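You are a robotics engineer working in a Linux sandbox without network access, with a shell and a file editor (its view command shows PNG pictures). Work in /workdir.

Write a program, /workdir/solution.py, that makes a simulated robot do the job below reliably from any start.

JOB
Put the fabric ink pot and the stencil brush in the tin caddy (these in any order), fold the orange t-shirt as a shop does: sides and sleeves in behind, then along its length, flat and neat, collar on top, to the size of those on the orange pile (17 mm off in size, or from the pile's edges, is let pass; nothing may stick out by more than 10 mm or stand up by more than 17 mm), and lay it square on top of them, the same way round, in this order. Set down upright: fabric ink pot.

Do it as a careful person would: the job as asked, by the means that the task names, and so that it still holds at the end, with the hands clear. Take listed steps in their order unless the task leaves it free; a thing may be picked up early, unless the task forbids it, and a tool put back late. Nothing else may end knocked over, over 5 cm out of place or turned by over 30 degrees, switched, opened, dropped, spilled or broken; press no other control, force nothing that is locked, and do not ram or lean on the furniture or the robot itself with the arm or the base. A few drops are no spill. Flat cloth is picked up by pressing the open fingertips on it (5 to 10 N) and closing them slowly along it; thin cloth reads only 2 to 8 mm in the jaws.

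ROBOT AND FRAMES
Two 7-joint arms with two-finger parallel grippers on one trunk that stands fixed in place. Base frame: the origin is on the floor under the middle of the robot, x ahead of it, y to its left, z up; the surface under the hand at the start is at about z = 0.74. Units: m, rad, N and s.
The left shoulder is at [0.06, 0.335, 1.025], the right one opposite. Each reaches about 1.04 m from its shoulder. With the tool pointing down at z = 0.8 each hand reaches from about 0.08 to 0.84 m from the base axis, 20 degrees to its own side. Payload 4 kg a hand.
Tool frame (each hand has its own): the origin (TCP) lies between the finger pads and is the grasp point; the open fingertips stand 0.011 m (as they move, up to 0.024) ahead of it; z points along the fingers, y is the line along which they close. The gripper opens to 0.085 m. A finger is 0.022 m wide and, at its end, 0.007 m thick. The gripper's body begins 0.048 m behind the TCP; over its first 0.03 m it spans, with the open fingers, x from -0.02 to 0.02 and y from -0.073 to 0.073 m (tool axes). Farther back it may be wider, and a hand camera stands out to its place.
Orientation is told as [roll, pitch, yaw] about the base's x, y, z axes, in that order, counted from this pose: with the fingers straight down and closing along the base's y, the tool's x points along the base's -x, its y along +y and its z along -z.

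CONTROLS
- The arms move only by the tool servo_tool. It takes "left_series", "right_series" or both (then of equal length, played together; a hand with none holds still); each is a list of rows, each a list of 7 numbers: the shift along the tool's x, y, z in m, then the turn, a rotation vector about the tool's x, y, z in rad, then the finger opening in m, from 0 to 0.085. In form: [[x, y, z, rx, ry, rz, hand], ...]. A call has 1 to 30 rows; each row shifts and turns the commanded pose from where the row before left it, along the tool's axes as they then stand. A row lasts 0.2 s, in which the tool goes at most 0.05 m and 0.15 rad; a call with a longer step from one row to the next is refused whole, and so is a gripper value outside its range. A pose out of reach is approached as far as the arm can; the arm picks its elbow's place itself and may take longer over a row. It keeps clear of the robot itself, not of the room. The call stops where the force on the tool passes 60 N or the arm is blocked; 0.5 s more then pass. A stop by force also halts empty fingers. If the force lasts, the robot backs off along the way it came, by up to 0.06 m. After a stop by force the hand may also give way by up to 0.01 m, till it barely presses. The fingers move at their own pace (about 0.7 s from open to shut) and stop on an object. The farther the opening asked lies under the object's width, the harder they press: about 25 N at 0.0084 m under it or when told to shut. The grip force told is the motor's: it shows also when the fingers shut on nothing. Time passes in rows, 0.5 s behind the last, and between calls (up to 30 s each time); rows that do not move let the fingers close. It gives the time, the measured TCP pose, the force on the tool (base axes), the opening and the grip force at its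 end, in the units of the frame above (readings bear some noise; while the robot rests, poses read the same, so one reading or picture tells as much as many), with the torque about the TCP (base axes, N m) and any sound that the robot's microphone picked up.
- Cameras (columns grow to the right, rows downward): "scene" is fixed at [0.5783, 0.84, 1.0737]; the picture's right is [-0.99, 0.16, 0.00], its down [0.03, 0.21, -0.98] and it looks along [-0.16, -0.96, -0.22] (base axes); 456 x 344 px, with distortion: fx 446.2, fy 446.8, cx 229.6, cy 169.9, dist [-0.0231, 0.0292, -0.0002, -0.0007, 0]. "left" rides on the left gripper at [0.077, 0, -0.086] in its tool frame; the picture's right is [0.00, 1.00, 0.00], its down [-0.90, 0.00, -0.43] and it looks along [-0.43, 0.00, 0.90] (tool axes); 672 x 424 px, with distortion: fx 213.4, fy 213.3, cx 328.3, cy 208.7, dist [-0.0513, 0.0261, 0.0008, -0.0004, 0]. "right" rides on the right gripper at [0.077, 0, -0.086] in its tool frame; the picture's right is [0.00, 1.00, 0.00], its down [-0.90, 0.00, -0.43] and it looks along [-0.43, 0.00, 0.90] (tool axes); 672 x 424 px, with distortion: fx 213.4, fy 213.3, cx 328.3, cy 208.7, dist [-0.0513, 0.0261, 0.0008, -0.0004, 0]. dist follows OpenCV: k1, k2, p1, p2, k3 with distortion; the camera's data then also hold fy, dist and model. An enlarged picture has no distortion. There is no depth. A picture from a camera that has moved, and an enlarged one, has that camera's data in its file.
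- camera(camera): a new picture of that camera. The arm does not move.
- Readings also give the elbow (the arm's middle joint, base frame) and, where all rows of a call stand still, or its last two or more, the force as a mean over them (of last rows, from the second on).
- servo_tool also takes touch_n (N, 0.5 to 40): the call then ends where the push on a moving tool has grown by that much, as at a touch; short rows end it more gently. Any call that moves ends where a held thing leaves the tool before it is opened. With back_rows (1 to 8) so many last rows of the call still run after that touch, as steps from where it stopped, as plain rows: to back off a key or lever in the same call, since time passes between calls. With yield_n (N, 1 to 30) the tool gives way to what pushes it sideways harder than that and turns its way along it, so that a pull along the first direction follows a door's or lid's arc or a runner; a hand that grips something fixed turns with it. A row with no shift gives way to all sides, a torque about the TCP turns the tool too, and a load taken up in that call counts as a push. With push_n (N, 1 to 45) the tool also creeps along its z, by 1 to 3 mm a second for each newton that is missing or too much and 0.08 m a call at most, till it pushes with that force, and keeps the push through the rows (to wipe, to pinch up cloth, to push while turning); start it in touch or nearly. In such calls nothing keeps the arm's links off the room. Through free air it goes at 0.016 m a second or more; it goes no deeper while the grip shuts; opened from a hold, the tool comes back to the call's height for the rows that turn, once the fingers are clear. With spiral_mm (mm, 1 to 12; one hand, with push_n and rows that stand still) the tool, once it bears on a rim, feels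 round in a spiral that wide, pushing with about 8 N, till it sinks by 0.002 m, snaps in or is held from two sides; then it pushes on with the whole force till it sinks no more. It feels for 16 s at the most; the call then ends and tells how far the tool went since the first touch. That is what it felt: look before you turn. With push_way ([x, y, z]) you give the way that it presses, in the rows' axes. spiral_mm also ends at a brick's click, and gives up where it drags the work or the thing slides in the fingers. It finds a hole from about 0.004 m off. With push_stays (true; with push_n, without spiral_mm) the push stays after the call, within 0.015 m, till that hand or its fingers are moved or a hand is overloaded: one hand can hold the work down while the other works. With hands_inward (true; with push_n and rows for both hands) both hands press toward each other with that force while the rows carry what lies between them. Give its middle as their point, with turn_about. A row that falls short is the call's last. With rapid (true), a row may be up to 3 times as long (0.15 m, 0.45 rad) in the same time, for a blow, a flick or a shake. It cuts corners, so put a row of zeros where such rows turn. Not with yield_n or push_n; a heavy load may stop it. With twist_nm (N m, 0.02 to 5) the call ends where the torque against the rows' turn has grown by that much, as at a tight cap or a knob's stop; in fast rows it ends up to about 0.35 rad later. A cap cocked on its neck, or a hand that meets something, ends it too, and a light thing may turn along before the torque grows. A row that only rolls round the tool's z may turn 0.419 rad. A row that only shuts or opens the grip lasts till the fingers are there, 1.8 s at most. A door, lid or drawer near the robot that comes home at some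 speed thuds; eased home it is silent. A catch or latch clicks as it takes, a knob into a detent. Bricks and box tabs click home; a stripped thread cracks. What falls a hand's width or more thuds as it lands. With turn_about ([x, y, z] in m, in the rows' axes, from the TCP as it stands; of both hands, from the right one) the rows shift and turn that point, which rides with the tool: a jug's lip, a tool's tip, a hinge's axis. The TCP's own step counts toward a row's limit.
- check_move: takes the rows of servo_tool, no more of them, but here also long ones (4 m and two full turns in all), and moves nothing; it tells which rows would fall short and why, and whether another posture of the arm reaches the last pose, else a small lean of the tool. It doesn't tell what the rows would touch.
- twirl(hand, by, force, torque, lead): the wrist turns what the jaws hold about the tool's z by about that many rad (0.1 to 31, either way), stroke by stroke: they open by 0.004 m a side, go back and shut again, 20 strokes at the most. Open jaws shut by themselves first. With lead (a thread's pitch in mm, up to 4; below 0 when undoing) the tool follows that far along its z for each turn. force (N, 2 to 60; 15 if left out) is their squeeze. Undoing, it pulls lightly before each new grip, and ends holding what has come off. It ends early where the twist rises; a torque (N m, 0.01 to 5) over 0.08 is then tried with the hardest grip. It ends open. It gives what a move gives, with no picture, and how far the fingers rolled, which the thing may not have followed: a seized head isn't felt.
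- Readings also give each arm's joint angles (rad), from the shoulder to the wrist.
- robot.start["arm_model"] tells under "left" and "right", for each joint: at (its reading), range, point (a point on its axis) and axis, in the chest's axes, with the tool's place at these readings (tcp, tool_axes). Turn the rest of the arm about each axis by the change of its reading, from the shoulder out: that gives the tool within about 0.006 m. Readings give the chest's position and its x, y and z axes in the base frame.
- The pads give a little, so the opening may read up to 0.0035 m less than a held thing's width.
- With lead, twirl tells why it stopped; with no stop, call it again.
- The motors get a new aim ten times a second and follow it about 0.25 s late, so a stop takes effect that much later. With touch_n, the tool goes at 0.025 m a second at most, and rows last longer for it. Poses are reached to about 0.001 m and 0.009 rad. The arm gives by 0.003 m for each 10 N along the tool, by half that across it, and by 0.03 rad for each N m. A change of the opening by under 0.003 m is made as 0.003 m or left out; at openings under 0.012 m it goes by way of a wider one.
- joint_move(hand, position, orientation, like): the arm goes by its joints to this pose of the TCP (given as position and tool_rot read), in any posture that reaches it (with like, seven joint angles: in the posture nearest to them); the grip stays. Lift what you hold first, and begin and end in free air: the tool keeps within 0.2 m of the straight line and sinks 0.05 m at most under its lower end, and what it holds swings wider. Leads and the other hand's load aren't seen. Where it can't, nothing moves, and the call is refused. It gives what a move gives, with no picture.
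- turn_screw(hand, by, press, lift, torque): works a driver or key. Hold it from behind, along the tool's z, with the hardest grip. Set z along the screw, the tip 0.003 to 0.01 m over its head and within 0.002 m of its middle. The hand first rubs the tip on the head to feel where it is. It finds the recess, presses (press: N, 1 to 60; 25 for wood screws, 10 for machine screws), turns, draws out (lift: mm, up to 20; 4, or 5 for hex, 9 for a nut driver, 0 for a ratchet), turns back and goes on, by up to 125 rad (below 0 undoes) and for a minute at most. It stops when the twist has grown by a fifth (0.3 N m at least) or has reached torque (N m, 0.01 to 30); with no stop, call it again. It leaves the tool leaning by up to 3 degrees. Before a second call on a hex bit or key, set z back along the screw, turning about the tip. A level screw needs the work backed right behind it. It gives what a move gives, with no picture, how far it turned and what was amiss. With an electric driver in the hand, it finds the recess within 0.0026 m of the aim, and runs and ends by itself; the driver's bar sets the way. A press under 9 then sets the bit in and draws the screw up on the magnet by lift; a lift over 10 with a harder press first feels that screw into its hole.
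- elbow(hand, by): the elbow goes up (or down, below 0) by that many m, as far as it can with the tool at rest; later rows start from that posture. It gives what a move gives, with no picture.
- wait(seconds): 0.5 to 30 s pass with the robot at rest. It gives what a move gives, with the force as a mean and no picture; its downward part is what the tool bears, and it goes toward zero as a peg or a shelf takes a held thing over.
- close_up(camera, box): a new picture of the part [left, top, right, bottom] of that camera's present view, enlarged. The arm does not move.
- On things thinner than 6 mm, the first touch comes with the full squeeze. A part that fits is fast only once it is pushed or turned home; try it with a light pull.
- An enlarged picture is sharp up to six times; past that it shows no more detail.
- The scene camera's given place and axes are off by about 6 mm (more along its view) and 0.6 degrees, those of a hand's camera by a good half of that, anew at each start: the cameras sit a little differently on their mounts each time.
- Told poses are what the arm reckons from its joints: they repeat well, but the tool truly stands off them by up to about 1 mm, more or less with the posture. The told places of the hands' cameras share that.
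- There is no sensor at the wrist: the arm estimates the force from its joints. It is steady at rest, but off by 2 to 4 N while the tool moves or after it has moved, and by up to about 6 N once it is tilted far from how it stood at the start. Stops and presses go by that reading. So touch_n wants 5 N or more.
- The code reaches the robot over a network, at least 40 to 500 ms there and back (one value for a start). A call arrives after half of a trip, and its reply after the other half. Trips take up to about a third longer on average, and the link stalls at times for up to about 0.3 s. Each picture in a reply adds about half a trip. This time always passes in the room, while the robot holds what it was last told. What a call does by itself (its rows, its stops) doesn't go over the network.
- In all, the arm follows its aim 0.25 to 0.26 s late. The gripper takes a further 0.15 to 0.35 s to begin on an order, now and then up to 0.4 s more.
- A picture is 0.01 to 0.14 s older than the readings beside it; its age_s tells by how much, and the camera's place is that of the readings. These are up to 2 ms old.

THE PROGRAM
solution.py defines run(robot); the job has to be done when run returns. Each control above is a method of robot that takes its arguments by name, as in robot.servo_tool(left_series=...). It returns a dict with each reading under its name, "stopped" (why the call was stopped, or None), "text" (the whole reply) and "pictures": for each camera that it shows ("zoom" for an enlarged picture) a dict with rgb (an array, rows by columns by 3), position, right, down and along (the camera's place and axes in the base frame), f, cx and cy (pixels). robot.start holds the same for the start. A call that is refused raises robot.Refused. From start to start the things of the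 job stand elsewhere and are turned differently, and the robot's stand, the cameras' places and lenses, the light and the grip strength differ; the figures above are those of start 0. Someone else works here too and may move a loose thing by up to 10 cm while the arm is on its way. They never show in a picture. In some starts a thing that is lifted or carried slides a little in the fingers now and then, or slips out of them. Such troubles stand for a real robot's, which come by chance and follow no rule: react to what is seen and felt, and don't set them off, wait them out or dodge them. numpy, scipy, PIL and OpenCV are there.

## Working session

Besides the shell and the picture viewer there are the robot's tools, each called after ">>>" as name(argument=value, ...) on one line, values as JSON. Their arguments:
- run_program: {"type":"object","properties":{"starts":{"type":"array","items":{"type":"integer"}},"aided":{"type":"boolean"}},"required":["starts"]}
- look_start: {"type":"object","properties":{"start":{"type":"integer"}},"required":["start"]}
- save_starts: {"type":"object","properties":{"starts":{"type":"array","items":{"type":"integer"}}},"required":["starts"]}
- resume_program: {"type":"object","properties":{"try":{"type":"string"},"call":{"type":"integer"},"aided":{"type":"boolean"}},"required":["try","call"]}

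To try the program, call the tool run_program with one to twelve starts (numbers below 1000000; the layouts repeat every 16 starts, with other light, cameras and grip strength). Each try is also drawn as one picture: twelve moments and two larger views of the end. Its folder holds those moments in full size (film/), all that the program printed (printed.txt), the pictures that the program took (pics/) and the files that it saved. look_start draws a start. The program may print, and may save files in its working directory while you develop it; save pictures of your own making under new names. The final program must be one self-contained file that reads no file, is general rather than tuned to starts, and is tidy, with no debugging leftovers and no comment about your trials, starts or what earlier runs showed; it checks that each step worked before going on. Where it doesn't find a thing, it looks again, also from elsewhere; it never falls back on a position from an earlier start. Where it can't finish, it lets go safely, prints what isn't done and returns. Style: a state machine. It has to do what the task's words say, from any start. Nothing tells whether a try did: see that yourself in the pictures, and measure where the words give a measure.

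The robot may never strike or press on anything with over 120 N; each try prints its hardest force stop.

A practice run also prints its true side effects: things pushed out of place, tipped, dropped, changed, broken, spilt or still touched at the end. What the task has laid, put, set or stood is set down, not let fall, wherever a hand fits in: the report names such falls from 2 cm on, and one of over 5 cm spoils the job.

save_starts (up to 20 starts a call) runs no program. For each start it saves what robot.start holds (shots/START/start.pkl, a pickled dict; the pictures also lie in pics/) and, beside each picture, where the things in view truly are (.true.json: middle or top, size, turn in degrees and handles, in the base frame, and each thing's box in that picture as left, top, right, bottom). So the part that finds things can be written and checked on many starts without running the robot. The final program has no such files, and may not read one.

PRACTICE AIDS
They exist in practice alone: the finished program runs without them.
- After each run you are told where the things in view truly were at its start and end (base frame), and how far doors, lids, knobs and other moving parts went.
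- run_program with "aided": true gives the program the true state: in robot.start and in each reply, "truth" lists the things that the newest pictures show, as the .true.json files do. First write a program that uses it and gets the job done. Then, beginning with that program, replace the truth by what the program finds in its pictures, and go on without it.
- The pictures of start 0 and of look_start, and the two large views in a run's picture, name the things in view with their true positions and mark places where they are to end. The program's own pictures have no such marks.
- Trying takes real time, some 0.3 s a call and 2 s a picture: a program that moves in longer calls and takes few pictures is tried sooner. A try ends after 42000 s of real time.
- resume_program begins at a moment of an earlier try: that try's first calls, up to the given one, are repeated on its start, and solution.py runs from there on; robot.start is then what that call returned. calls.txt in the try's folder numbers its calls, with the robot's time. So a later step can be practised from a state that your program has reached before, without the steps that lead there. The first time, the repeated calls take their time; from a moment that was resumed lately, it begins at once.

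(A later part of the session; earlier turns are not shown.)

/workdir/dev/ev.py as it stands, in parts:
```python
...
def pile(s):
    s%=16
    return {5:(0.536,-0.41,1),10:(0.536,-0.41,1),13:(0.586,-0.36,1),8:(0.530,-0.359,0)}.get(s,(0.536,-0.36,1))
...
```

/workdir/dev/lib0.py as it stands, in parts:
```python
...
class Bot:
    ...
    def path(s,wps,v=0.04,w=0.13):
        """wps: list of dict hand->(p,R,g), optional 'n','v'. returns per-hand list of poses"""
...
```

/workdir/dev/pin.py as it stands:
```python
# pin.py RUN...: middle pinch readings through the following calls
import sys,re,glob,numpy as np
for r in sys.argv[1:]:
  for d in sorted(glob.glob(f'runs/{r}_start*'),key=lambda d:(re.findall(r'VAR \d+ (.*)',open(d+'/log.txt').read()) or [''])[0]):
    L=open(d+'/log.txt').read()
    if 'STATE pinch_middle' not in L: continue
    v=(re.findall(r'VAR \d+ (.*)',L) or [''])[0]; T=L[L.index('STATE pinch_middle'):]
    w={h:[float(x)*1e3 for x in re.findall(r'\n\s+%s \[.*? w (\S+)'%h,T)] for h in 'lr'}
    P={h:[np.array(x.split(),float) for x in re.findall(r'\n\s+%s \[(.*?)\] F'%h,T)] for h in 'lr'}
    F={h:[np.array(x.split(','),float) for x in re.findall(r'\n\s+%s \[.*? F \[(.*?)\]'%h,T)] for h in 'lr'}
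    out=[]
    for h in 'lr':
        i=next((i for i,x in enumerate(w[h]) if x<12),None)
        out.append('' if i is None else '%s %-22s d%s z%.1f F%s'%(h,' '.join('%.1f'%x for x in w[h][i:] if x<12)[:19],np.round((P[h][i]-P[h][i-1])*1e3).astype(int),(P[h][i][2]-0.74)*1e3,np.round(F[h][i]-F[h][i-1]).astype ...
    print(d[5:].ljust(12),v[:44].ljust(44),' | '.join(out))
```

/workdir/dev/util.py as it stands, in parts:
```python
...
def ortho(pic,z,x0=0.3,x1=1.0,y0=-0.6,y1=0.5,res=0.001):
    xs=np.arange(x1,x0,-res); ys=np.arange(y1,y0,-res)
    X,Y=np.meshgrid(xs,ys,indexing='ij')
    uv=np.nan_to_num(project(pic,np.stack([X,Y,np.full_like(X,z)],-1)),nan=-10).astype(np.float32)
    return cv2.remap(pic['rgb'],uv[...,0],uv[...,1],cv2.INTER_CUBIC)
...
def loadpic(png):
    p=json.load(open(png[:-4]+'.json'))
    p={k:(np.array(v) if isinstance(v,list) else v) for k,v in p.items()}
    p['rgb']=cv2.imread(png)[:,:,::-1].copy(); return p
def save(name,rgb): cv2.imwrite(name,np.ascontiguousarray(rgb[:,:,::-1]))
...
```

>>> run_program(starts=[0,1,2,3,4,5,6,7,9,10,11,13], aided=true)

```text
start 0: the program ran to its end; ended at 282 s after 102 calls; force stops 0; side effects: none; picture: runs/030_start0/film.png
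truly, at the start (base frame, m): fabric ink pot middle [0.51, -0.214, 0.766], turned -98.0 degrees; tin caddy top [0.735, -0.365, 0.743], turned -90.0 degrees; stencil brush middle [0.545, 0.254, 0.787], turned -113.0 degrees; orange t-shirt middle [0.646, -0.005, 0.742], its own corners (two of the hem, then the upper outer ends) [[0.415, 0.161, 0.742], [0.415, -0.172, 0.742], [0.761, -0.258, 0.743], [0.761, 0.247, 0.743]], the middle of its top edge [0.849, -0.005, 0.742], 100% lying open; folded orange t-shirt middle [0.536, -0.36, 0.771], turned -89.0 degrees; folded orange t-shirt middle [0.535, -0.368, 0.75], turned -91.0 degrees; tin caddy middle [0.735, -0.365, 0.755], turned -90.0 degrees
truly, at the end (base frame, m): fabric ink pot middle [0.756, -0.397, 0.77], turned 171.0 degrees; tin caddy top [0.735, -0.365, 0.743], turned -90.0 degrees; stencil brush middle [0.761, -0.327, 0.791], turned -162.0 degrees; orange t-shirt middle [0.515, -0.359, 0.795], its own corners (two of the hem, then the upper outer ends) [[0.583, -0.315, 0.785], [0.6, -0.404, 0.786], [0.589, -0.326, 0.794], [0.572, -0.379, 0.79]], the middle of its top edge [0.632, -0.349, 0.783], 30% lying open; folded orange t-shirt middle [0.536, -0.36, 0.771], turned -89.0 degrees; folded orange t-shirt middle [0.535, -0.368, 0.75], turned -91.0 degrees; tin caddy middle [0.735, -0.365, 0.755], turned -90.0 degrees
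inspect: the t-shirt stands out over the pile
Not done: lay it square on the pile.

start 1: the program ran to its end; ended at 283 s after 101 calls; force stops 0; side effects: none; picture: runs/030_start1/film.png
truly, at the start (base frame, m): fabric ink pot middle [0.573, -0.209, 0.766], turned -89.0 degrees; tin caddy top [0.735, -0.365, 0.743], turned -90.0 degrees; stencil brush middle [0.595, 0.273, 0.787], turned -57.0 degrees; orange t-shirt middle [0.646, -0.005, 0.742], its own corners (two of the hem, then the upper outer ends) [[0.415, 0.161, 0.742], [0.415, -0.172, 0.742], [0.761, -0.258, 0.743], [0.761, 0.247, 0.743]], the middle of its top edge [0.849, -0.005, 0.742], 100% lying open; folded orange t-shirt middle [0.536, -0.36, 0.771], turned -89.0 degrees; folded orange t-shirt middle [0.535, -0.368, 0.75], turned -91.0 degrees; checked napkin middle [0.607, 0.469, 0.76], its own corners [[0.706, 0.527, 0.741], [0.653, 0.406, 0.741], [0.652, 0.416, 0.756], [0.493, 0.545, 0.741]], 28% lying open; tin caddy middle [0.735, -0.365, 0.755], turned -90.0 degrees
truly, at the end (base frame, m): fabric ink pot middle [0.756, -0.393, 0.77], turned 178.0 degrees; tin caddy top [0.735, -0.365, 0.743], turned -90.0 degrees; stencil brush middle [0.757, -0.323, 0.791], turned -100.0 degrees; orange t-shirt middle [0.517, -0.361, 0.795], its own corners (two of the hem, then the upper outer ends) [[0.604, -0.3, 0.786], [0.594, -0.399, 0.787], [0.577, -0.327, 0.804], [0.57, -0.357, 0.791]], the middle of its top edge [0.633, -0.364, 0.783], 30% lying open; folded orange t-shirt middle [0.536, -0.36, 0.771], turned -89.0 degrees; folded orange t-shirt middle [0.535, -0.368, 0.75], turned -91.0 degrees; tin caddy middle [0.735, -0.365, 0.755], turned -90.0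 degrees
The job is done.

start 2: the program ran to its end; ended at 271 s after 98 calls; force stops 0; side effects: none; picture: runs/030_start2/film.png
truly, at the start (base frame, m): fabric ink pot middle [0.564, -0.206, 0.766], turned -87.0 degrees; tin caddy top [0.735, -0.365, 0.743], turned -90.0 degrees; stencil brush middle [0.5, 0.181, 0.787], turned -96.0 degrees; orange t-shirt middle [0.646, -0.005, 0.742], its own corners (two of the hem, then the upper outer ends) [[0.415, 0.162, 0.742], [0.415, -0.171, 0.742], [0.761, -0.257, 0.743], [0.761, 0.247, 0.743]], the middle of its top edge [0.849, -0.005, 0.742], 100% lying open; folded orange t-shirt middle [0.536, -0.36, 0.771], turned -89.0 degrees; folded orange t-shirt middle [0.535, -0.368, 0.75], turned -91.0 degrees; tin caddy middle [0.735, -0.365, 0.755], turned -90.0 degrees
truly, at the end (base frame, m): fabric ink pot middle [0.756, -0.398, 0.77], turned -177.0 degrees; tin caddy top [0.735, -0.365, 0.743], turned -90.0 degrees; stencil brush middle [0.76, -0.329, 0.791], turned -146.0 degrees; orange t-shirt middle [0.522, -0.361, 0.795], its own corners (two of the hem, then the upper outer ends) [[0.621, -0.29, 0.792], [0.601, -0.384, 0.787], [0.585, -0.337, 0.802], [0.563, -0.379, 0.794]], the middle of its top edge [0.624, -0.359, 0.783], 29% lying open; folded orange t-shirt middle [0.536, -0.36, 0.771], turned -89.0 degrees; folded orange t-shirt middle [0.535, -0.368, 0.75], turned -91.0 degrees; tin caddy middle [0.735, -0.365, 0.755], turned -90.0 degrees
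The job is done.

start 3: the program ran to its end; ended at 311 s after 121 calls; force stops 0; side effects: none; picture: runs/030_start3/film.png
truly, at the start (base frame, m): fabric ink pot middle [0.559, -0.208, 0.766], turned -77.0 degrees; tin caddy top [0.735, -0.365, 0.743], turned -90.0 degrees; stencil brush middle [0.562, 0.296, 0.752], turned 133.0 degrees; orange t-shirt middle [0.646, -0.005, 0.742], its own corners (two of the hem, then the upper outer ends) [[0.415, 0.162, 0.742], [0.415, -0.171, 0.742], [0.761, -0.257, 0.743], [0.761, 0.247, 0.743]], the middle of its top edge [0.849, -0.005, 0.742], 100% lying open; folded orange t-shirt middle [0.536, -0.36, 0.771], turned -89.0 degrees; folded orange t-shirt middle [0.535, -0.368, 0.75], turned -91.0 degrees; tin caddy middle [0.735, -0.365, 0.755], turned -90.0 degrees; checked napkin middle [0.607, 0.469, 0.76], its own corners [[0.706, 0.527, 0.741], [0.652, 0.406, 0.741], [0.652, 0.416, 0.756], [0.493, 0.545, 0.741]], 28% lying open
truly, at the end (base frame, m): fabric ink pot middle [0.761, -0.399, 0.77], turned -166.0 degrees; tin caddy top [0.735, -0.365, 0.743], turned -90.0 degrees; stencil brush middle [0.736, -0.331, 0.756], turned -52.0 degrees; orange t-shirt middle [0.519, -0.36, 0.794], its own corners (two of the hem, then the upper outer ends) [[0.604, -0.318, 0.786], [0.596, -0.409, 0.791], [0.569, -0.319, 0.802], [0.569, -0.392, 0.794]], the middle of its top edge [0.634, -0.359, 0.783], 29% lying open; folded orange t-shirt middle [0.536, -0.36, 0.771], turned -89.0 degrees; folded orange t-shirt middle [0.535, -0.368, 0.75], turned -91.0 degrees; tin caddy middle [0.735, -0.365, 0.755], turned -90.0 degrees
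The job is done.

start 4: the program ran to its end; ended at 270 s after 101 calls; force stops 0; side effects: none; picture: runs/030_start4/film.png
truly, at the start (base frame, m): fabric ink pot middle [0.505, -0.214, 0.766], turned -80.0 degrees; tin caddy top [0.735, -0.365, 0.743], turned -90.0 degrees; stencil brush middle [0.465, 0.197, 0.787], turned -119.0 degrees; orange t-shirt middle [0.646, -0.005, 0.742], its own corners (two of the hem, then the upper outer ends) [[0.415, 0.161, 0.742], [0.415, -0.172, 0.742], [0.761, -0.258, 0.743], [0.761, 0.247, 0.743]], the middle of its top edge [0.849, -0.005, 0.742], 100% lying open; folded orange t-shirt middle [0.536, -0.36, 0.771], turned -89.0 degrees; folded orange t-shirt middle [0.535, -0.368, 0.75], turned -91.0 degrees; tin caddy middle [0.735, -0.365, 0.755], turned -90.0 degrees
truly, at the end (base frame, m): fabric ink pot middle [0.755, -0.398, 0.77], turned -171.0 degrees; tin caddy top [0.735, -0.365, 0.743], turned -90.0 degrees; stencil brush middle [0.759, -0.327, 0.791], turned -172.0 degrees; orange t-shirt middle [0.519, -0.361, 0.798], its own corners (two of the hem, then the upper outer ends) [[0.602, -0.312, 0.787], [0.587, -0.393, 0.785], [0.593, -0.334, 0.799], [0.563, -0.387, 0.797]], the middle of its top edge [0.635, -0.349, 0.783], 29% lying open; folded orange t-shirt middle [0.536, -0.36, 0.771], turned -89.0 degrees; folded orange t-shirt middle [0.535, -0.368, 0.75], turned -91.0 degrees; tin caddy middle [0.735, -0.365, 0.755], turned -90.0 degrees
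The job is done.

start 5: the program ran to its end; ended at 268 s after 101 calls; force stops 0; side effects: none; picture: runs/030_start5/film.png
truly, at the start (base frame, m): fabric ink pot middle [0.499, -0.257, 0.766], turned -91.0 degrees; tin caddy top [0.735, -0.415, 0.743], turned -90.0 degrees; stencil brush middle [0.542, 0.18, 0.787], turned -120.0 degrees; orange t-shirt middle [0.646, -0.055, 0.742], its own corners (two of the hem, then the upper outer ends) [[0.415, 0.111, 0.742], [0.415, -0.222, 0.742], [0.761, -0.308, 0.743], [0.761, 0.197, 0.743]], the middle of its top edge [0.849, -0.055, 0.742], 100% lying open; folded orange t-shirt middle [0.536, -0.41, 0.771], turned -89.0 degrees; folded orange t-shirt middle [0.535, -0.418, 0.75], turned -91.0 degrees; tin caddy middle [0.735, -0.415, 0.755], turned -90.0 degrees
truly, at the end (base frame, m): fabric ink pot middle [0.757, -0.447, 0.77], turned 178.0 degrees; tin caddy top [0.735, -0.415, 0.743], turned -90.0 degrees; stencil brush middle [0.76, -0.377, 0.791], turned -168.0 degrees; orange t-shirt middle [0.521, -0.411, 0.796], its own corners (two of the hem, then the upper outer ends) [[0.583, -0.346, 0.796], [0.589, -0.443, 0.783], [0.598, -0.401, 0.791], [0.563, -0.434, 0.795]], the middle of its top edge [0.633, -0.399, 0.783], 30% lying open; folded orange t-shirt middle [0.536, -0.41, 0.771], turned -89.0 degrees; folded orange t-shirt middle [0.535, -0.418, 0.75], turned -91.0 degrees; tin caddy middle [0.735, -0.415, 0.755], turned -90.0 degrees; checked napkin middle [0.607, 0.419, 0.76], its own corners [[0.706, 0.477, 0.741], [0.653, 0.356, 0.741], [0.652, 0.366, 0.756], [0.493, 0.495, 0.741]], 28% lying open
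The job is done.

start 6: the program ran to its end; ended at 301 s after 101 calls; force stops 0; side effects: none; picture: runs/030_start6/film.png
truly, at the start (base frame, m): fabric ink pot middle [0.48, -0.205, 0.766], turned -82.0 degrees; tin caddy top [0.735, -0.365, 0.743], turned -90.0 degrees; stencil brush middle [0.587, 0.258, 0.787], turned -116.0 degrees; orange t-shirt middle [0.646, -0.005, 0.742], its own corners (two of the hem, then the upper outer ends) [[0.415, 0.162, 0.742], [0.415, -0.171, 0.742], [0.761, -0.257, 0.743], [0.761, 0.247, 0.743]], the middle of its top edge [0.849, -0.005, 0.742], 100% lying open; folded orange t-shirt middle [0.536, -0.36, 0.771], turned -89.0 degrees; folded orange t-shirt middle [0.535, -0.368, 0.75], turned -91.0 degrees; tin caddy middle [0.735, -0.365, 0.755], turned -90.0 degrees; checked napkin middle [0.607, 0.469, 0.76], its own corners [[0.706, 0.527, 0.741], [0.652, 0.406, 0.741], [0.652, 0.416, 0.756], [0.493, 0.545, 0.741]], 28% lying open
truly, at the end (base frame, m): fabric ink pot middle [0.756, -0.398, 0.77], turned -174.0 degrees; tin caddy top [0.735, -0.365, 0.743], turned -90.0 degrees; stencil brush middle [0.758, -0.329, 0.791], turned -166.0 degrees; orange t-shirt middle [0.526, -0.36, 0.794], its own corners (two of the hem, then the upper outer ends) [[0.602, -0.282, 0.795], [0.602, -0.419, 0.786], [0.593, -0.33, 0.789], [0.583, -0.357, 0.788]], the middle of its top edge [0.649, -0.35, 0.783], 32% lying open; folded orange t-shirt middle [0.536, -0.36, 0.771], turned -89.0 degrees; folded orange t-shirt middle [0.535, -0.368, 0.75], turned -91.0 degrees; tin caddy middle [0.735, -0.365, 0.755], turned -90.0 degrees; checked napkin middle [0.607, 0.469, 0.76], its own corners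 [[0.706, 0.527, 0.741], [0.652, 0.406, 0.741], [0.652, 0.416, 0.756], [0.493, 0.545, 0.741]], 28% lying open
The job is done.

start 7: the program ran to its end; ended at 257 s after 98 calls; force stops 0; side effects: none; picture: runs/030_start7/film.png
truly, at the start (base frame, m): fabric ink pot middle [0.479, -0.207, 0.766], turned -101.0 degrees; tin caddy top [0.735, -0.365, 0.743], turned -90.0 degrees; stencil brush middle [0.573, 0.186, 0.787], turned -126.0 degrees; orange t-shirt middle [0.646, -0.005, 0.742], its own corners (two of the hem, then the upper outer ends) [[0.415, 0.161, 0.742], [0.415, -0.172, 0.742], [0.761, -0.258, 0.743], [0.761, 0.247, 0.743]], the middle of its top edge [0.849, -0.005, 0.742], 100% lying open; folded orange t-shirt middle [0.536, -0.36, 0.771], turned -89.0 degrees; folded orange t-shirt middle [0.535, -0.368, 0.75], turned -91.0 degrees; tin caddy middle [0.735, -0.365, 0.755], turned -90.0 degrees; checked napkin middle [0.607, 0.469, 0.76], its own corners [[0.706, 0.527, 0.741], [0.653, 0.406, 0.741], [0.652, 0.416, 0.756], [0.493, 0.545, 0.741]], 28% lying open
truly, at the end (base frame, m): fabric ink pot middle [0.755, -0.399, 0.77], turned 171.0 degrees; tin caddy top [0.735, -0.365, 0.743], turned -90.0 degrees; stencil brush middle [0.76, -0.327, 0.791], turned -171.0 degrees; orange t-shirt middle [0.521, -0.363, 0.796], its own corners (two of the hem, then the upper outer ends) [[0.591, -0.321, 0.786], [0.591, -0.414, 0.788], [0.591, -0.344, 0.798], [0.559, -0.385, 0.791]], the middle of its top edge [0.642, -0.366, 0.783], 30% lying open; folded orange t-shirt middle [0.536, -0.36, 0.771], turned -89.0 degrees; folded orange t-shirt middle [0.535, -0.368, 0.75], turned -91.0 degrees; tin caddy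 middle [0.735, -0.365, 0.755], turned -90.0 degrees
The job is done.

start 9: the program ran to its end; ended at 306 s after 119 calls; force stops 0; side effects: none; picture: runs/030_start9/film.png
truly, at the start (base frame, m): fabric ink pot middle [0.559, -0.206, 0.766], turned -86.0 degrees; tin caddy top [0.735, -0.365, 0.743], turned -90.0 degrees; stencil brush middle [0.61, 0.287, 0.752], turned -83.0 degrees; orange t-shirt middle [0.646, -0.005, 0.742], its own corners (two of the hem, then the upper outer ends) [[0.415, 0.161, 0.742], [0.415, -0.172, 0.742], [0.761, -0.258, 0.743], [0.761, 0.247, 0.743]], the middle of its top edge [0.849, -0.005, 0.742], 100% lying open; folded orange t-shirt middle [0.536, -0.36, 0.771], turned -89.0 degrees; folded orange t-shirt middle [0.535, -0.368, 0.75], turned -91.0 degrees
truly, at the end (base frame, m): fabric ink pot middle [0.757, -0.403, 0.77], turned 179.0 degrees; tin caddy top [0.735, -0.365, 0.743], turned -90.0 degrees; stencil brush middle [0.735, -0.332, 0.756], turned -52.0 degrees; orange t-shirt middle [0.513, -0.358, 0.796], its own corners (two of the hem, then the upper outer ends) [[0.598, -0.316, 0.786], [0.588, -0.395, 0.785], [0.582, -0.329, 0.792], [0.554, -0.382, 0.792]], the middle of its top edge [0.618, -0.333, 0.784], 29% lying open; folded orange t-shirt middle [0.536, -0.36, 0.771], turned -89.0 degrees; folded orange t-shirt middle [0.535, -0.368, 0.75], turned -91.0 degrees; tin caddy middle [0.735, -0.365, 0.755], turned -90.0 degrees
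inspect: the t-shirt stands out over the pile
Not done: lay it square on the pile.

start 10: the program ran to its end; ended at 296 s after 99 calls; force stops 0; side effects: none; picture: runs/030_start10/film.png
truly, at the start (base frame, m): fabric ink pot middle [0.493, -0.269, 0.766], turned -91.0 degrees; tin caddy top [0.735, -0.415, 0.743], turned -90.0 degrees; stencil brush middle [0.478, 0.168, 0.787], turned -58.0 degrees; orange t-shirt middle [0.646, -0.055, 0.742], its own corners (two of the hem, then the upper outer ends) [[0.415, 0.112, 0.742], [0.415, -0.221, 0.742], [0.761, -0.307, 0.743], [0.761, 0.197, 0.743]], the middle of its top edge [0.849, -0.055, 0.742], 100% lying open; folded orange t-shirt middle [0.536, -0.41, 0.771], turned -89.0 degrees; folded orange t-shirt middle [0.535, -0.418, 0.75], turned -91.0 degrees; tin caddy middle [0.735, -0.415, 0.755], turned -90.0 degrees
truly, at the end (base frame, m): fabric ink pot middle [0.753, -0.449, 0.77], turned 175.0 degrees; tin caddy top [0.735, -0.415, 0.743], turned -90.0 degrees; stencil brush middle [0.757, -0.379, 0.791], turned -108.0 degrees; orange t-shirt middle [0.523, -0.412, 0.795], its own corners (two of the hem, then the upper outer ends) [[0.61, -0.369, 0.786], [0.599, -0.485, 0.785], [0.589, -0.396, 0.798], [0.564, -0.432, 0.794]], the middle of its top edge [0.64, -0.406, 0.783], 31% lying open; folded orange t-shirt middle [0.536, -0.41, 0.771], turned -89.0 degrees; folded orange t-shirt middle [0.535, -0.418, 0.75], turned -91.0 degrees; tin caddy middle [0.735, -0.415, 0.755], turned -90.0 degrees; checked napkin middle [0.607, 0.419, 0.76], its own corners [[0.706, 0.477, 0.741], [0.652, 0.356, 0.741], [0.652, 0.366, 0.756], [0.493, 0.495, 0.741]], 28%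 lying open
inspect: the t-shirt stands out over the pile
Not done: lay it square on the pile.

start 11: the program ran to its end; ended at 259 s after 101 calls; force stops 0; side effects: none; picture: runs/030_start11/film.png
truly, at the start (base frame, m): fabric ink pot middle [0.54, -0.206, 0.766], turned -71.0 degrees; tin caddy top [0.735, -0.365, 0.743], turned -90.0 degrees; stencil brush middle [0.565, 0.238, 0.787], turned -105.0 degrees; orange t-shirt middle [0.646, -0.005, 0.742], its own corners (two of the hem, then the upper outer ends) [[0.415, 0.161, 0.742], [0.415, -0.172, 0.742], [0.761, -0.258, 0.743], [0.761, 0.247, 0.743]], the middle of its top edge [0.849, -0.005, 0.742], 100% lying open; folded orange t-shirt middle [0.536, -0.36, 0.771], turned -89.0 degrees; folded orange t-shirt middle [0.535, -0.368, 0.75], turned -91.0 degrees; tin caddy middle [0.735, -0.365, 0.755], turned -90.0 degrees; checked napkin middle [0.607, 0.469, 0.76], its own corners [[0.706, 0.527, 0.741], [0.653, 0.406, 0.741], [0.652, 0.416, 0.756], [0.493, 0.545, 0.741]], 28% lying open
truly, at the end (base frame, m): fabric ink pot middle [0.754, -0.398, 0.77], turned -163.0 degrees; tin caddy top [0.735, -0.365, 0.743], turned -90.0 degrees; stencil brush middle [0.759, -0.326, 0.791], turned -152.0 degrees; orange t-shirt middle [0.522, -0.361, 0.796], its own corners (two of the hem, then the upper outer ends) [[0.61, -0.321, 0.786], [0.595, -0.407, 0.786], [0.583, -0.338, 0.798], [0.59, -0.358, 0.789]], the middle of its top edge [0.633, -0.344, 0.783], 29% lying open; folded orange t-shirt middle [0.536, -0.36, 0.771], turned -89.0 degrees; folded orange t-shirt middle [0.535, -0.368, 0.75], turned -91.0 degrees; tin caddy middle [0.735, -0.365, 0.755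], turned -90.0 degrees
The job is done.

start 13: the program ran to its end; ended at 251 s after 105 calls; force stops 0; side effects: none; picture: runs/030_start13/film.png
truly, at the start (base frame, m): fabric ink pot middle [0.578, -0.208, 0.766], turned -85.0 degrees; tin caddy top [0.785, -0.365, 0.743], turned -90.0 degrees; stencil brush middle [0.535, 0.266, 0.752], turned -17.0 degrees; orange t-shirt middle [0.696, -0.005, 0.742], its own corners (two of the hem, then the upper outer ends) [[0.465, 0.162, 0.742], [0.465, -0.171, 0.742], [0.811, -0.257, 0.743], [0.811, 0.247, 0.743]], the middle of its top edge [0.899, -0.005, 0.742], 100% lying open; folded orange t-shirt middle [0.586, -0.36, 0.771], turned -89.0 degrees; folded orange t-shirt middle [0.585, -0.368, 0.75], turned -91.0 degrees; checked napkin middle [0.657, 0.469, 0.76], its own corners [[0.756, 0.527, 0.741], [0.702, 0.406, 0.741], [0.702, 0.416, 0.756], [0.543, 0.545, 0.741]], 28% lying open
truly, at the end (base frame, m): fabric ink pot middle [0.801, -0.401, 0.77], turned 180.0 degrees; tin caddy top [0.785, -0.365, 0.743], turned -90.0 degrees; stencil brush middle [0.785, -0.33, 0.756], turned -51.0 degrees; orange t-shirt middle [0.577, 0.106, 0.747], its own corners (two of the hem, then the upper outer ends) [[0.524, -0.103, 0.742], [0.618, -0.091, 0.742], [0.519, 0.202, 0.749], [0.631, 0.199, 0.741]], the middle of its top edge [0.562, 0.285, 0.742], 48% lying open; checked napkin middle [0.657, 0.469, 0.76], its own corners [[0.756, 0.527, 0.741], [0.702, 0.406, 0.741], [0.702, 0.416, 0.756], [0.543, 0.545, 0.741]], 28% lying open
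pinch_middle: stopped in row 7 (right hand): the held thing left the tool; the commanded pose is now the measured one
Not done: fold the t-shirt; lay it square on the pile.
```

```bash
cd /workdir; python3 dev/pin.py 030 | sed 's/  */ /g'; python3 dev/trk2.py 030 1 | grep -v climbed; awk '/STATE pinch_second_side/,0' runs/030_start13/log.txt | cut -c1-150 | sed 's/ el .*//' ; python3 dev/ev.py 030
```

```text
030_start4 ('a', 3, 8, 0) l 6.8 7.3 6.8 6.4 6.4 d[ 8 0 -7] z29.3 F[0 2 9] | r 8.4 7.7 7.7 7.7 d[ 2 1 -6] z28.5 F[0 1 7]
030_start9 ('a', 3, 8, 0) l 4.5 7.7 7.0 6.7 6.7 d[ 9 0 -6] z29.3 F[ 0 2 10] | r 7.0 6.7 6.7 6.7 d[ 2 3 -6] z28.2 F[0 1 7]
030_start0 ('a', 3, 8, 0) l 6.8 7.6 7.2 7.2 7.2 d[ 8 -1 -6] z29.1 F[-2 0 7] | r 8.3 7.6 7.6 7.6 d[ 2 1 -4] z29.0 F[ 0 2 10]
030_start10 ('b', 8, 10, 0) l 8.5 7.6 7.6 7.6 d[10 -1 -6] z29.7 F[-1 0 10] | r 8.8 8.5 7.9 7.9 d[ 2 2 -6] z28.5 F[2 2 8]
030_start5 ('b', 8, 10, 0) l 8.0 6.8 6.8 6.8 d[11 -1 -5] z29.6 F[ 0 2 12] | r 8.4 7.6 7.2 7.2 d[ 2 1 -6] z27.8 F[ 0 -1 9]
030_start1 ('b', 8, 10, 0) l 8.5 7.1 7.1 7.1 d[11 -1 -7] z28.9 F[ 1 0 12] | r 6.8 8.2 7.1 7.1 7.1 d[ 2 1 -4] z29.7 F[0 0 8]
030_start6 ('c', 3, 8, 15) l 7.2 6.4 4.8 4.8 d[ 8 0 -7] z29.7 F[-1 0 7] | r 6.4 6.8 6.8 6.8 6.8 d[ 2 1 -5] z28.9 F[1 0 7]
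030_start11 ('c', 3, 8, 15) l 6.4 6.8 6.0 6.0 6.0 d[10 0 -7] z28.9 F[ 0 1 10] | r 7.6 7.2 7.2 7.2 d[ 3 1 -6] z27.9 F[0 2 9]
030_start2 ('c', 3, 8, 15) l 7.1 6.5 6.5 6.0 d[10 -2 -7] z28.9 F[0 0 8] | r 7.7 7.1 6.8 6.8 d[ 3 1 -5] z28.7 F[-1 -1 11]
030_start13 ('d', 8, 10, 15) l 6.2 d[2 0 1] z30.3 F[1 0 2] | r 7.4 d[ 1 -1 1] z28.5 F[4 3 0]
030_start3 ('d', 8, 10, 15) l 7.7 6.4 6.1 6.1 d[11 0 -7] z29.3 F[ 0 1 13] | r 8.8 7.7 7.2 7.2 d[ 2 1 -5] z28.5 F[-2 -2 10]
030_start7 ('d', 8, 10, 15) l 7.5 6.8 6.5 6.5 d[11 -1 -7] z29.1 F[-1 -1 14] | r 7.5 7.3 6.8 6.8 d[ 2 3 -6] z27.5 F[0 2 8]
030_start4 ('a', 3, 8, 0) strip ['0.4340x0.1782'] [(3.5, 6.4), (4.8, 5.3), (7.3, 8.4)] held [(6.4, 7.7)] o [5, 4]
    pinched  neck  198   5 L  80 R  -84 tipL -71 tipR  43 hem  59 -44
    lay1     neck  101  10 L  86 R  -98 tipL -45 tipR  31 hem  59 -37 | W 184 far   1   6 near -12   9 u  13  15 top 0.832
    inspect  neck   99   9 L  89 R  -98 tipL -36 tipR  15 hem  46 -33 | W 187 far   3   5 near -10   4 u   0   0 top 0.820
030_start9 ('a', 3, 8, 0) strip ['0.4359x0.1807'] [(3.8, 3.5), (4.8, 4.5), (7.7, 7.0)] held [(6.7, 6.7)] o [1, 0]
    pinched  neck  183  21 L  55 R  -86 tipL -87 tipR  27 hem  62 -38
    lay1     neck   94  16 L  96 R -107 tipL -50 tipR  15 hem  52 -41 | W 204 far  18   2 near -12   9 u  13  15 top 0.836
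    inspect  neck   82  25 L  91 R -109 tipL -47 tipR   4 hem  42 -35 | W 200 far  22  10 near -20   3 u -12   6 top 0.818
030_start0 ('a', 3, 8, 0) strip ['0.4347x0.1813'] [(4.7, 4.7), (5.0, 4.3), (7.6, 8.3)] held [(7.2, 7.6)] o [3, 11]
    pinched  neck  193  -2 L  88 R  -86 tipL -62 tipR  51 hem  69 -56
    lay1     neck   99  -5 L 106 R  -97 tipL -26 tipR  33 hem  52 -60 | W 204 far   6  -9 near -10   8 u  14  18 top 0.835
    inspect  neck   96   9 L 100 R -109 tipL -28 tipR  23 hem  44 -45 | W 210 far  15  -6 near -12   5 u -10   0 top 0.816
030_start10 ('b', 8, 10, 0) strip ['0.4380x0.1853'] [(3.6, 5.2), (4.9, 4.0), (8.5, 8.8)] held [(7.6, 7.9)] o [10, 5]
    pinched  neck  200   8 L  80 R  -95 tipL -72 tipR  41 hem  59 -49
    lay1     neck  106   6 L  88 R -108 tipL -34 tipR   8 hem  50 -77 | W 196 far   0  -8 near  -6   2 u  19  15 top 0.828
    inspect  neck  104   2 L  90 R -105 tipL -24 tipR  10 hem  39 -76 | W 195 far  -2  -9 near  -2   6 u  10  -5 top 0.816
030_start5 ('b', 8, 10, 0) strip ['0.4350x0.1813'] [(4.4, 4.0), (4.0, 4.4), (8.0, 8.4)] held [(6.8, 7.2)] o [16, 6]
    pinched  neck  199   8 L  79 R  -84 tipL -74 tipR  42 hem  63 -35
    lay1     neck  106  19 L  88 R -117 tipL -48 tipR   6 hem  67 -27 | W 206 far  12  -4 near  -5   9 u  21  12 top 0.833
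    inspect  neck   97   9 L  94 R -114 tipL -33 tipR  -1 hem  63 -33 | W 209 far   9 -11 near -10   5 u  -1   4 top 0.820
030_start1 ('b', 8, 10, 0) strip ['0.4331x0.1778'] [(4.4, 4.1), (4.4, 4.4), (8.5, 8.2)] held [(7.1, 7.1)] o [0, 13]
    pinched  neck  192 -14 L  78 R  -78 tipL -56 tipR  63 hem  51 -39
    lay1     neck   97 -14 L  99 R  -95 tipL   7 tipR  46 hem  45 -48 | W 194 far -10 -15 near -12   2 u  12  21 top 0.834
    inspect  neck   96  -5 L  99 R  -98 tipL   8 tipR  37 hem  58 -40 | W 197 far  -1 -10 near  -8   1 u   0   2 top 0.816
030_start6 ('c', 3, 8, 15) strip ['0.4371x0.1850'] [(4.8, 3.6), (4.0, 5.2), (7.2, 6.8)] held [(4.8, 6.8)] o [3, 13]
    pinched  neck  201   2 L  77 R -100 tipL -63 tipR  42 hem  68 -42
    lay1     neck  112  -3 L  95 R -106 tipL -13 tipR  28 hem  60 -66 | W 201 far  -3 -16 near  -4   3 u  23  13 top 0.832
    inspect  neck  113   8 L  88 R -109 tipL  -5 tipR  20 hem  76 -60 | W 197 far   1  -7 near  -7   0 u   5   1 top 0.816
030_start11 ('c', 3, 8, 15) strip ['0.4328x0.1858'] [(4.4, 4.0), (4.4, 4.0), (6.8, 7.6)] held [(6.0, 7.2)] o [3, 0]
    pinched  neck  184  13 L  44 R  -80 tipL -53 tipR  36 hem  62 -54
    lay1     neck  100  18 L 104 R  -93 tipL -15 tipR   9 hem  49 -47 | W 197 far  28  19 near -14   0 u  17  16 top 0.830
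    inspect  neck   97  14 L 101 R  -99 tipL -13 tipR   6 hem  37 -48 | W 200 far  21   9 near -14  -3 u   3   4 top 0.826
030_start2 ('c', 3, 8, 15) strip ['0.4371x0.1822'] [(6.0, 4.1), (5.6, 4.4), (7.1, 7.7)] held [(6.0, 6.8)] o [0, 11]
    pinched  neck  190   8 L  70 R  -96 tipL -71 tipR  46 hem  56 -39
    lay1     neck   92 -14 L  98 R  -91 tipL -22 tipR  31 hem  65 -37 | W 189 far -11 -11 near  -4  11 u  26  12 top 0.832
    inspect  neck   88   0 L  95 R  -97 tipL -18 tipR  22 hem  68 -25 | W 192 far   0  -3 near  -9   7 u   5  -5 top 0.820
030_start13 ('d', 8, 10, 15) strip ['0.4317x0.1843'] [(5.1, 5.1), (3.5, 3.9)] held [] o []
030_start3 ('d', 8, 10, 15) strip ['0.4317x0.1808'] [(4.8, 5.6), (3.5, 6.7), (7.7, 8.8)] held [(6.1, 7.2)] o [0, 7]
    pinched  neck  193  -5 L  77 R  -88 tipL -64 tipR  55 hem  58 -53
    lay1     neck   97  -6 L  96 R  -97 tipL -35 tipR  44 hem  45 -67 | W 193 far  -5  -9 near  -5  14 u  17  12 top 0.829
    inspect  neck   98   0 L  96 R  -97 tipL -31 tipR  41 hem  40 -50 | W 193 far   0  -4 near -12   9 u  -1  -3 top 0.814
030_start7 ('d', 8, 10, 15) strip ['0.4357x0.1781'] [(4.7, 3.6), (3.9, 5.2), (7.5, 7.5)] held [(6.5, 6.8)] o [13, 2]
    pinched  neck  201   7 L  86 R  -86 tipL -75 tipR  52 hem  42 -43
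    lay1     neck  108   1 L  90 R  -89 tipL -36 tipR  28 hem  46 -49 | W 179 far  -3   5 near -12  10 u  15  14 top 0.831
    inspect  neck  105  -7 L  89 R  -89 tipL -17 tipR  22 hem  38 -54 | W 178 far -13  -3 near -11   7 u   2  -8 top 0.819
STATE pinch_second_side call=86 real=415
  [87] t=196.2 servo_tool   
       r [0.5101 0.0928 1.1094] F [1.2, -1.8, -0.3] w 0.085
  [88] t=196.2 camera right  
    TRUTH pinch_second_side {'corners': [[0.734, -0.115, 0.749], [0.811, 0.234, 0.746], [0.502, 0.321, 0.742], [0.474, -0.121, 0.742]], 'top_z': 0.76,
  [89] t=201.1 servo_tool   
       l [0.6482 0.2846 0.8824] F [-2.5, 0.9, -0.4] w 0.085
       r [ 0.6645 -0.0899  0.8834] F [0.7, 0.0, -1.0] w 0.085
  [90] t=202.8 servo_tool   
       l [0.6481 0.2853 0.7697] F [-1.1, -0.3, -0.3] w 0.0406
       r [ 0.6631 -0.0889  0.7694] F [-0.1, -1.5, -2.0] w 0.0402
  [91] t=210.4 servo_tool  {'push_n': 7} 
       l [0.6488 0.2846 0.7658] F [-1.0, -0.4, 7.4] w 0.0035
       r [ 0.6648 -0.0882  0.7661] F [1.4, -0.3, 7.0] w 0.0039
    PINCH pinch_second_side 0.0035 0.0039
STATE fold_second_side call=91 real=525
  [92] t=216.3 servo_tool   
       l [0.6461 0.2854 0.7744] F [-2.4, 0.4, -1.1] w 0.0035
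       r [ 0.6617 -0.0907  0.7737] F [0.5, 1.3, 1.3] w 0.0039
  [93] t=220.4 servo_tool   
       l [0.5342 0.4502 1.024 ] F [-1.0, 1.5, -1.9] w 0.085
       r [ 0.5717 -0.0533  0.962 ] F [0.2, -1.2, -1.9] w 0.0218
STATE pinch_middle call=93 real=621
  [94] t=223.9 servo_tool   
       r [0.4941 0.0936 0.9869] F [1.5, 0.2, 0.1] w 0.085
  [95] t=223.9 camera right  
    TRUTH pinch_middle {'corners': [[0.676, -0.112, 0.753], [0.654, 0.301, 0.75], [0.503, 0.319, 0.743], [0.483, -0.125, 0.742]], 'top_z': 0.761, 'own
    = measure_strip (0.5715,0.0980,92.1) 0.4317x0.1843 top 0.745
  [96] t=227.6 servo_tool   
       l [0.5341 0.45   1.0238] F [-1.4, 1.3, -0.2] w 0.085
       r [ 0.6388 -0.0929  0.9603] F [1.9, -1.5, -1.0] w 0.085
  [97] t=234.4 joint_move   
       l [0.5064 0.1523 0.905 ] F [0.6, -0.5, -0.8] w 0.085
  [98] t=235.6 joint_move   
       r [ 0.6292 -0.0941  0.9026] F [1.8, -2.0, -1.1] w 0.085
  [99] t=238.7 servo_tool   
       l [0.5076 0.0818 0.8747] F [-0.7, 0.3, 0.4] w 0.0679
       r [0.6208 0.0869 0.8735] F [0.2, 0.4, -0.2] w 0.0679
  [100] t=240.4 servo_tool   
       l [0.5092 0.0814 0.7758] F [1.1, 0.2, 0.4] w 0.0679
       r [0.6234 0.0863 0.773 ] F [0.1, -1.0, 0.6] w 0.0679
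  [101] t=244.9 servo_tool  {'push_n': 10} stopped in row 7 (right hand): the held thing left the tool; the commanded pose is now the measured 
       l [0.5214 0.0818 0.7697] F [-0.1, -0.5, 4.1] w 0.0226
       r [0.6261 0.0878 0.7679] F [-1.8, -1.7, 2.0] w 0.0328
  [102] t=246.5 wait   
  [103] t=247.6 servo_tool  {'touch_n': 7} stopped in row 2 (left hand): the force on the tool changed by as much as was asked; the commanded p
       l [0.523  0.0818 0.7703] F [1.2, -0.6, 5.7] w 0.0062
       r [0.6271 0.0868 0.7685] F [2.0, 1.6, 2.2] w 0.0074
  [104] t=249.2 servo_tool   
       l [0.5222 0.0817 0.7697] F [1.2, -0.2, 3.5] w 0.0183
       r [0.6271 0.0868 0.7685] F [1.2, 0.0, 3.0] w 0.0195
  [105] t=251.2 servo_tool   
       l [0.4605 0.0799 0.8599] F [-0.1, -0.1, 0.6] w 0.0183
       r [0.6244 0.0861 0.878 ] F [0.6, -0.9, -2.9] w 0.0195
```

View /workdir/tmp/m.png

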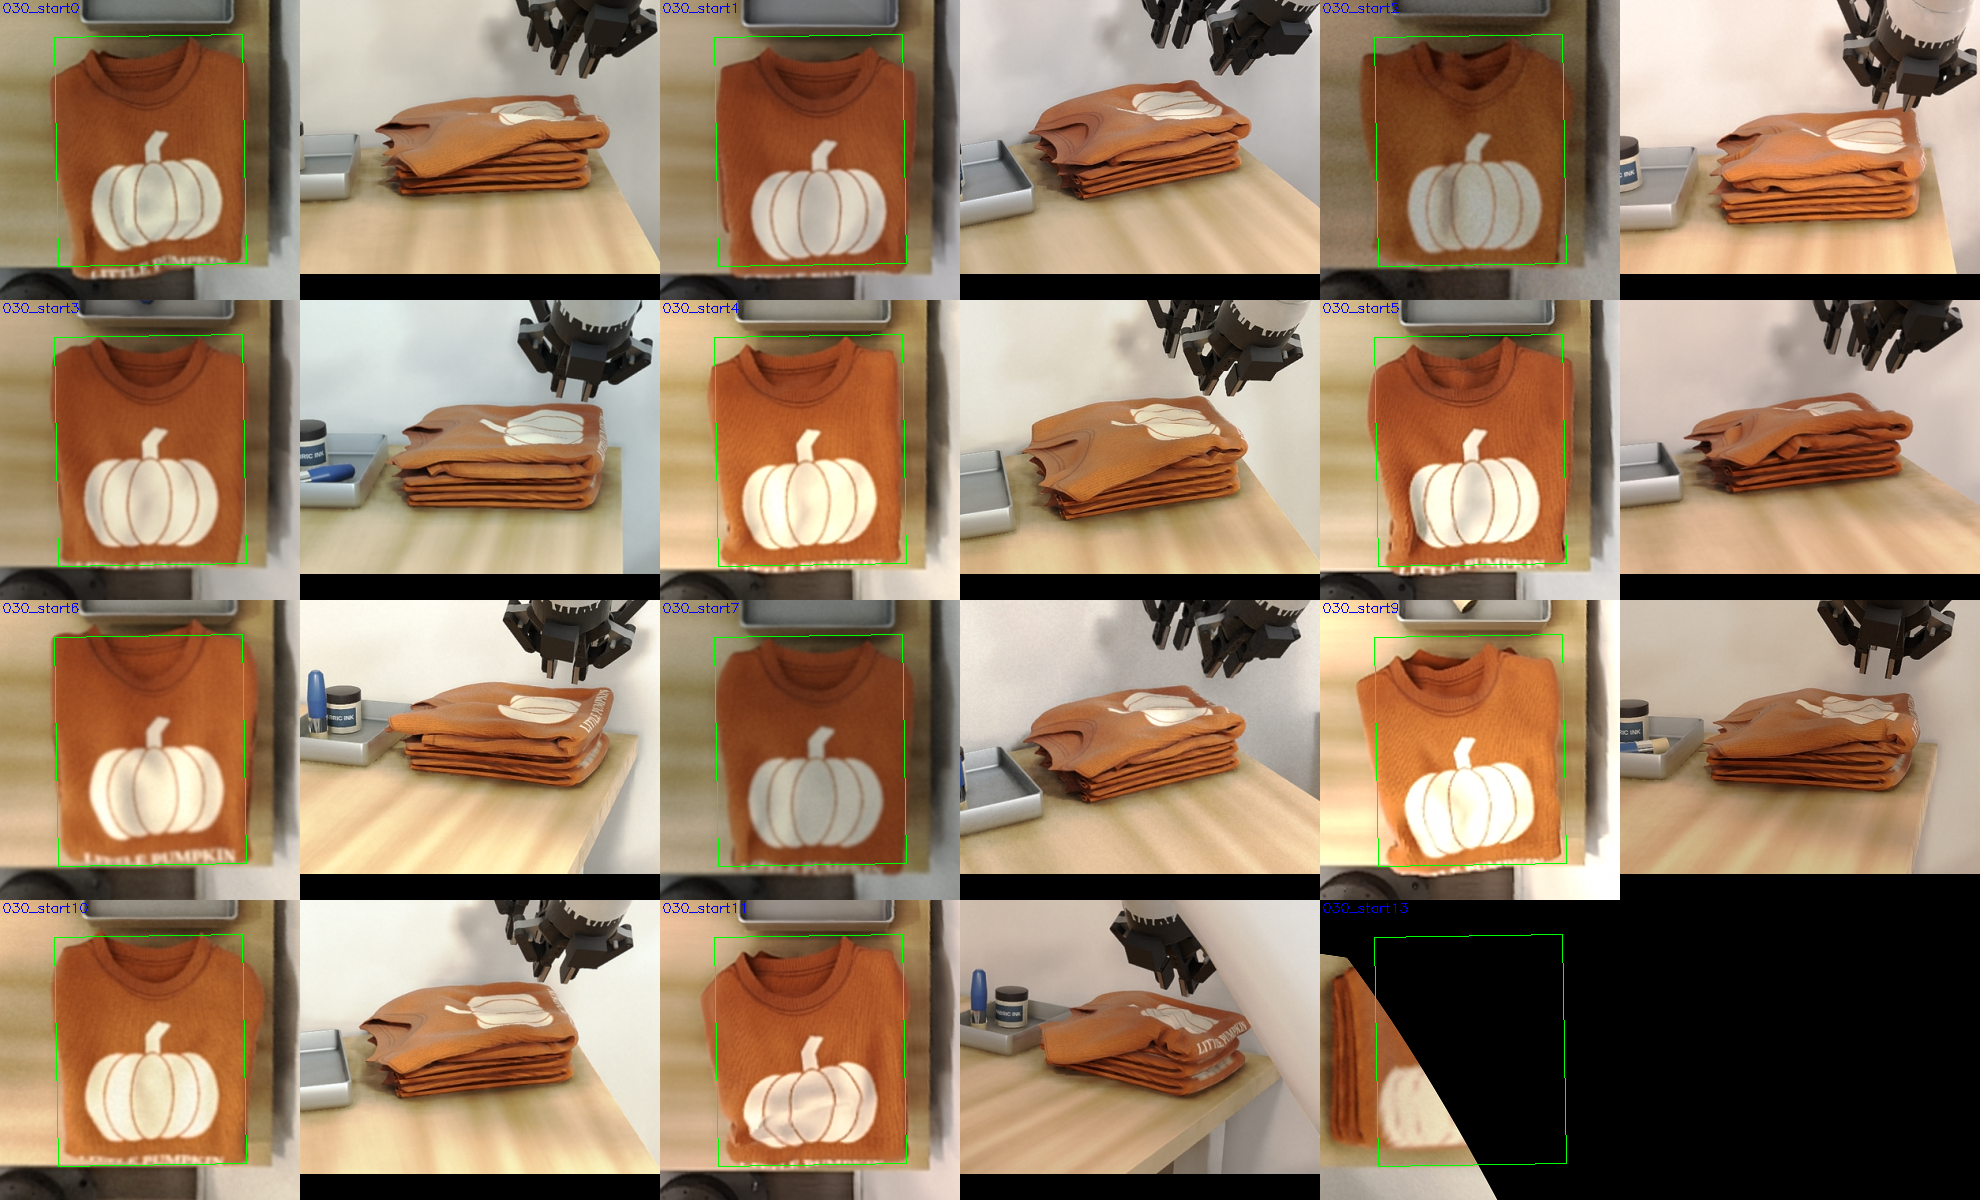

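```bash
cd /workdir; cat dev/util.py | head -40; python3 - <<'EOF'
import sys,glob,re,cv2,numpy as np; sys.path.insert(0,'dev')
from util import *
from ev import pile
T=[]
for s in (9,11,5,10):
    d=f'runs/030_start{s}'; f=sorted(glob.glob(d+'/pics/*_left.png'))[-1]; p=loadpic(f); px,py,yaw=pile(s)
    im=np.ascontiguousarray(ortho(p,0.79,px-0.05,px+0.1995,py-0.05,py+0.1995,0.0007)).copy()
    a=np.radians(yaw); R=np.array([[np.cos(a),-np.sin(a)],[np.sin(a),np.cos(a)]])
    q=np.array([[1,1],[1,-1],[-1,-1],[-1,1]])*[0.1145,0.0945]@R.T
    cv2.polylines(im,[np.round((0.1995-q[:,::-1])/0.0007).astype(np.int32)],True,(0,255,0),1)
    T.append(im[:350,:350]); print(s,re.findall(r'= overhang (\S+)',open(d+'/log.txt').read()),re.findall(r'measure_stack .*',open(d+'/log.txt').read()))
save('tmp/m.png',np.hstack(T))
EOF
```

```text
import numpy as np, cv2, json, pickle
def project(pic, P):
    P=np.asarray(P,float); d=P-np.asarray(pic['position'])
    z=d@np.asarray(pic['along']); z=np.where(z>1e-3,z,np.nan)
    x=d@np.asarray(pic['right'])/z; y=d@np.asarray(pic['down'])/z
    k1,k2,p1,p2,k3=pic.get('dist',[0]*5) if pic.get('dist') is not None else [0]*5
    r2=x*x+y*y; g=1+r2*(k1+r2*(k2+r2*k3))
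    xd=x*g+2*p1*x*y+p2*(r2+2*x*x); yd=y*g+p1*(r2+2*y*y)+2*p2*x*y
    return np.stack([pic['f']*xd+pic['cx'],pic.get('fy',pic['f'])*yd+pic['cy']],-1)
def ortho(pic,z,x0=0.3,x1=1.0,y0=-0.6,y1=0.5,res=0.001):
    xs=np.arange(x1,x0,-res); ys=np.arange(y1,y0,-res)
    X,Y=np.meshgrid(xs,ys,indexing='ij')
    uv=np.nan_to_num(project(pic,np.stack([X,Y,np.full_like(X,z)],-1)),nan=-10).astype(np.float32)
    return cv2.remap(pic['rgb'],uv[...,0],uv[...,1],cv2.INTER_CUBIC)
def grid(img,x1=1.0,y1=0.5,res=0.001,step=0.05):
    img=img.copy(); h,w=img.shape[:2]
    ov=img.copy()
    for x in np.arange(np.floor(x1/step)*step,x1-h*res,-step):
        r=int(round((x1-x)/res)); cv2.line(ov,(0,r),(w,r),(0,255,255),1); cv2.putText(img,f'{x:.2f}',(0,r-2),0,0.4,(0,0,255),1);cv2.putText(ov,f'{x:.2f}',(0,r-2),0,0.4,(0,0,255),1)
    for y in np.arange(np.floor(y1/step)*step,y1-w*res,-step):
        c=int(round((y1-y)/res)); cv2.line(ov,(c,0),(c,h),(0,255,255),1); cv2.putText(img,f'{y:.2f}',(c+2,12),0,0.35,(0,0,255),1);cv2.putText(ov,f'{y:.2f}',(c+2,12),0,0.35,(0,0,255),1)
    return cv2.addWeighted(img,0.7,ov,0.3,0)
def loadpic(png):
    p=json.load(open(png[:-4]+'.json'))
    p={k:(np.array(v) if isinstance(v,list) else v) for k,v in p.items()}
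    p['rgb']=cv2.imread(png)[:,:,::-1].copy(); return p
def save(name,rgb): cv2.imwrite(name,np.ascontiguousarray(rgb[:,:,::-1]))
def start(s): return pickle.load(open(f'/workdir/shots/{s}/start.pkl','rb'))
9 ['0.001000000000000033', '0.0'] ['measure_stack (0.5352,-0.3620,1.2) 0.2169x0.1861 top 0.783']
11 ['0.003250000000000035', '0.0'] ['measure_stack (0.5360,-0.3615,1.5) 0.2166x0.1854 top 0.782']
5 ['0.016000000000000045', '0.006000000000000037'] ['measure_stack (0.5369,-0.4125,1.1) 0.2159x0.1846 top 0.783']
10 ['0.01000000000000004', '0.0050000000000000365'] ['measure_stack (0.5355,-0.4124,0.2) 0.2167x0.1879 top 0.782']
```

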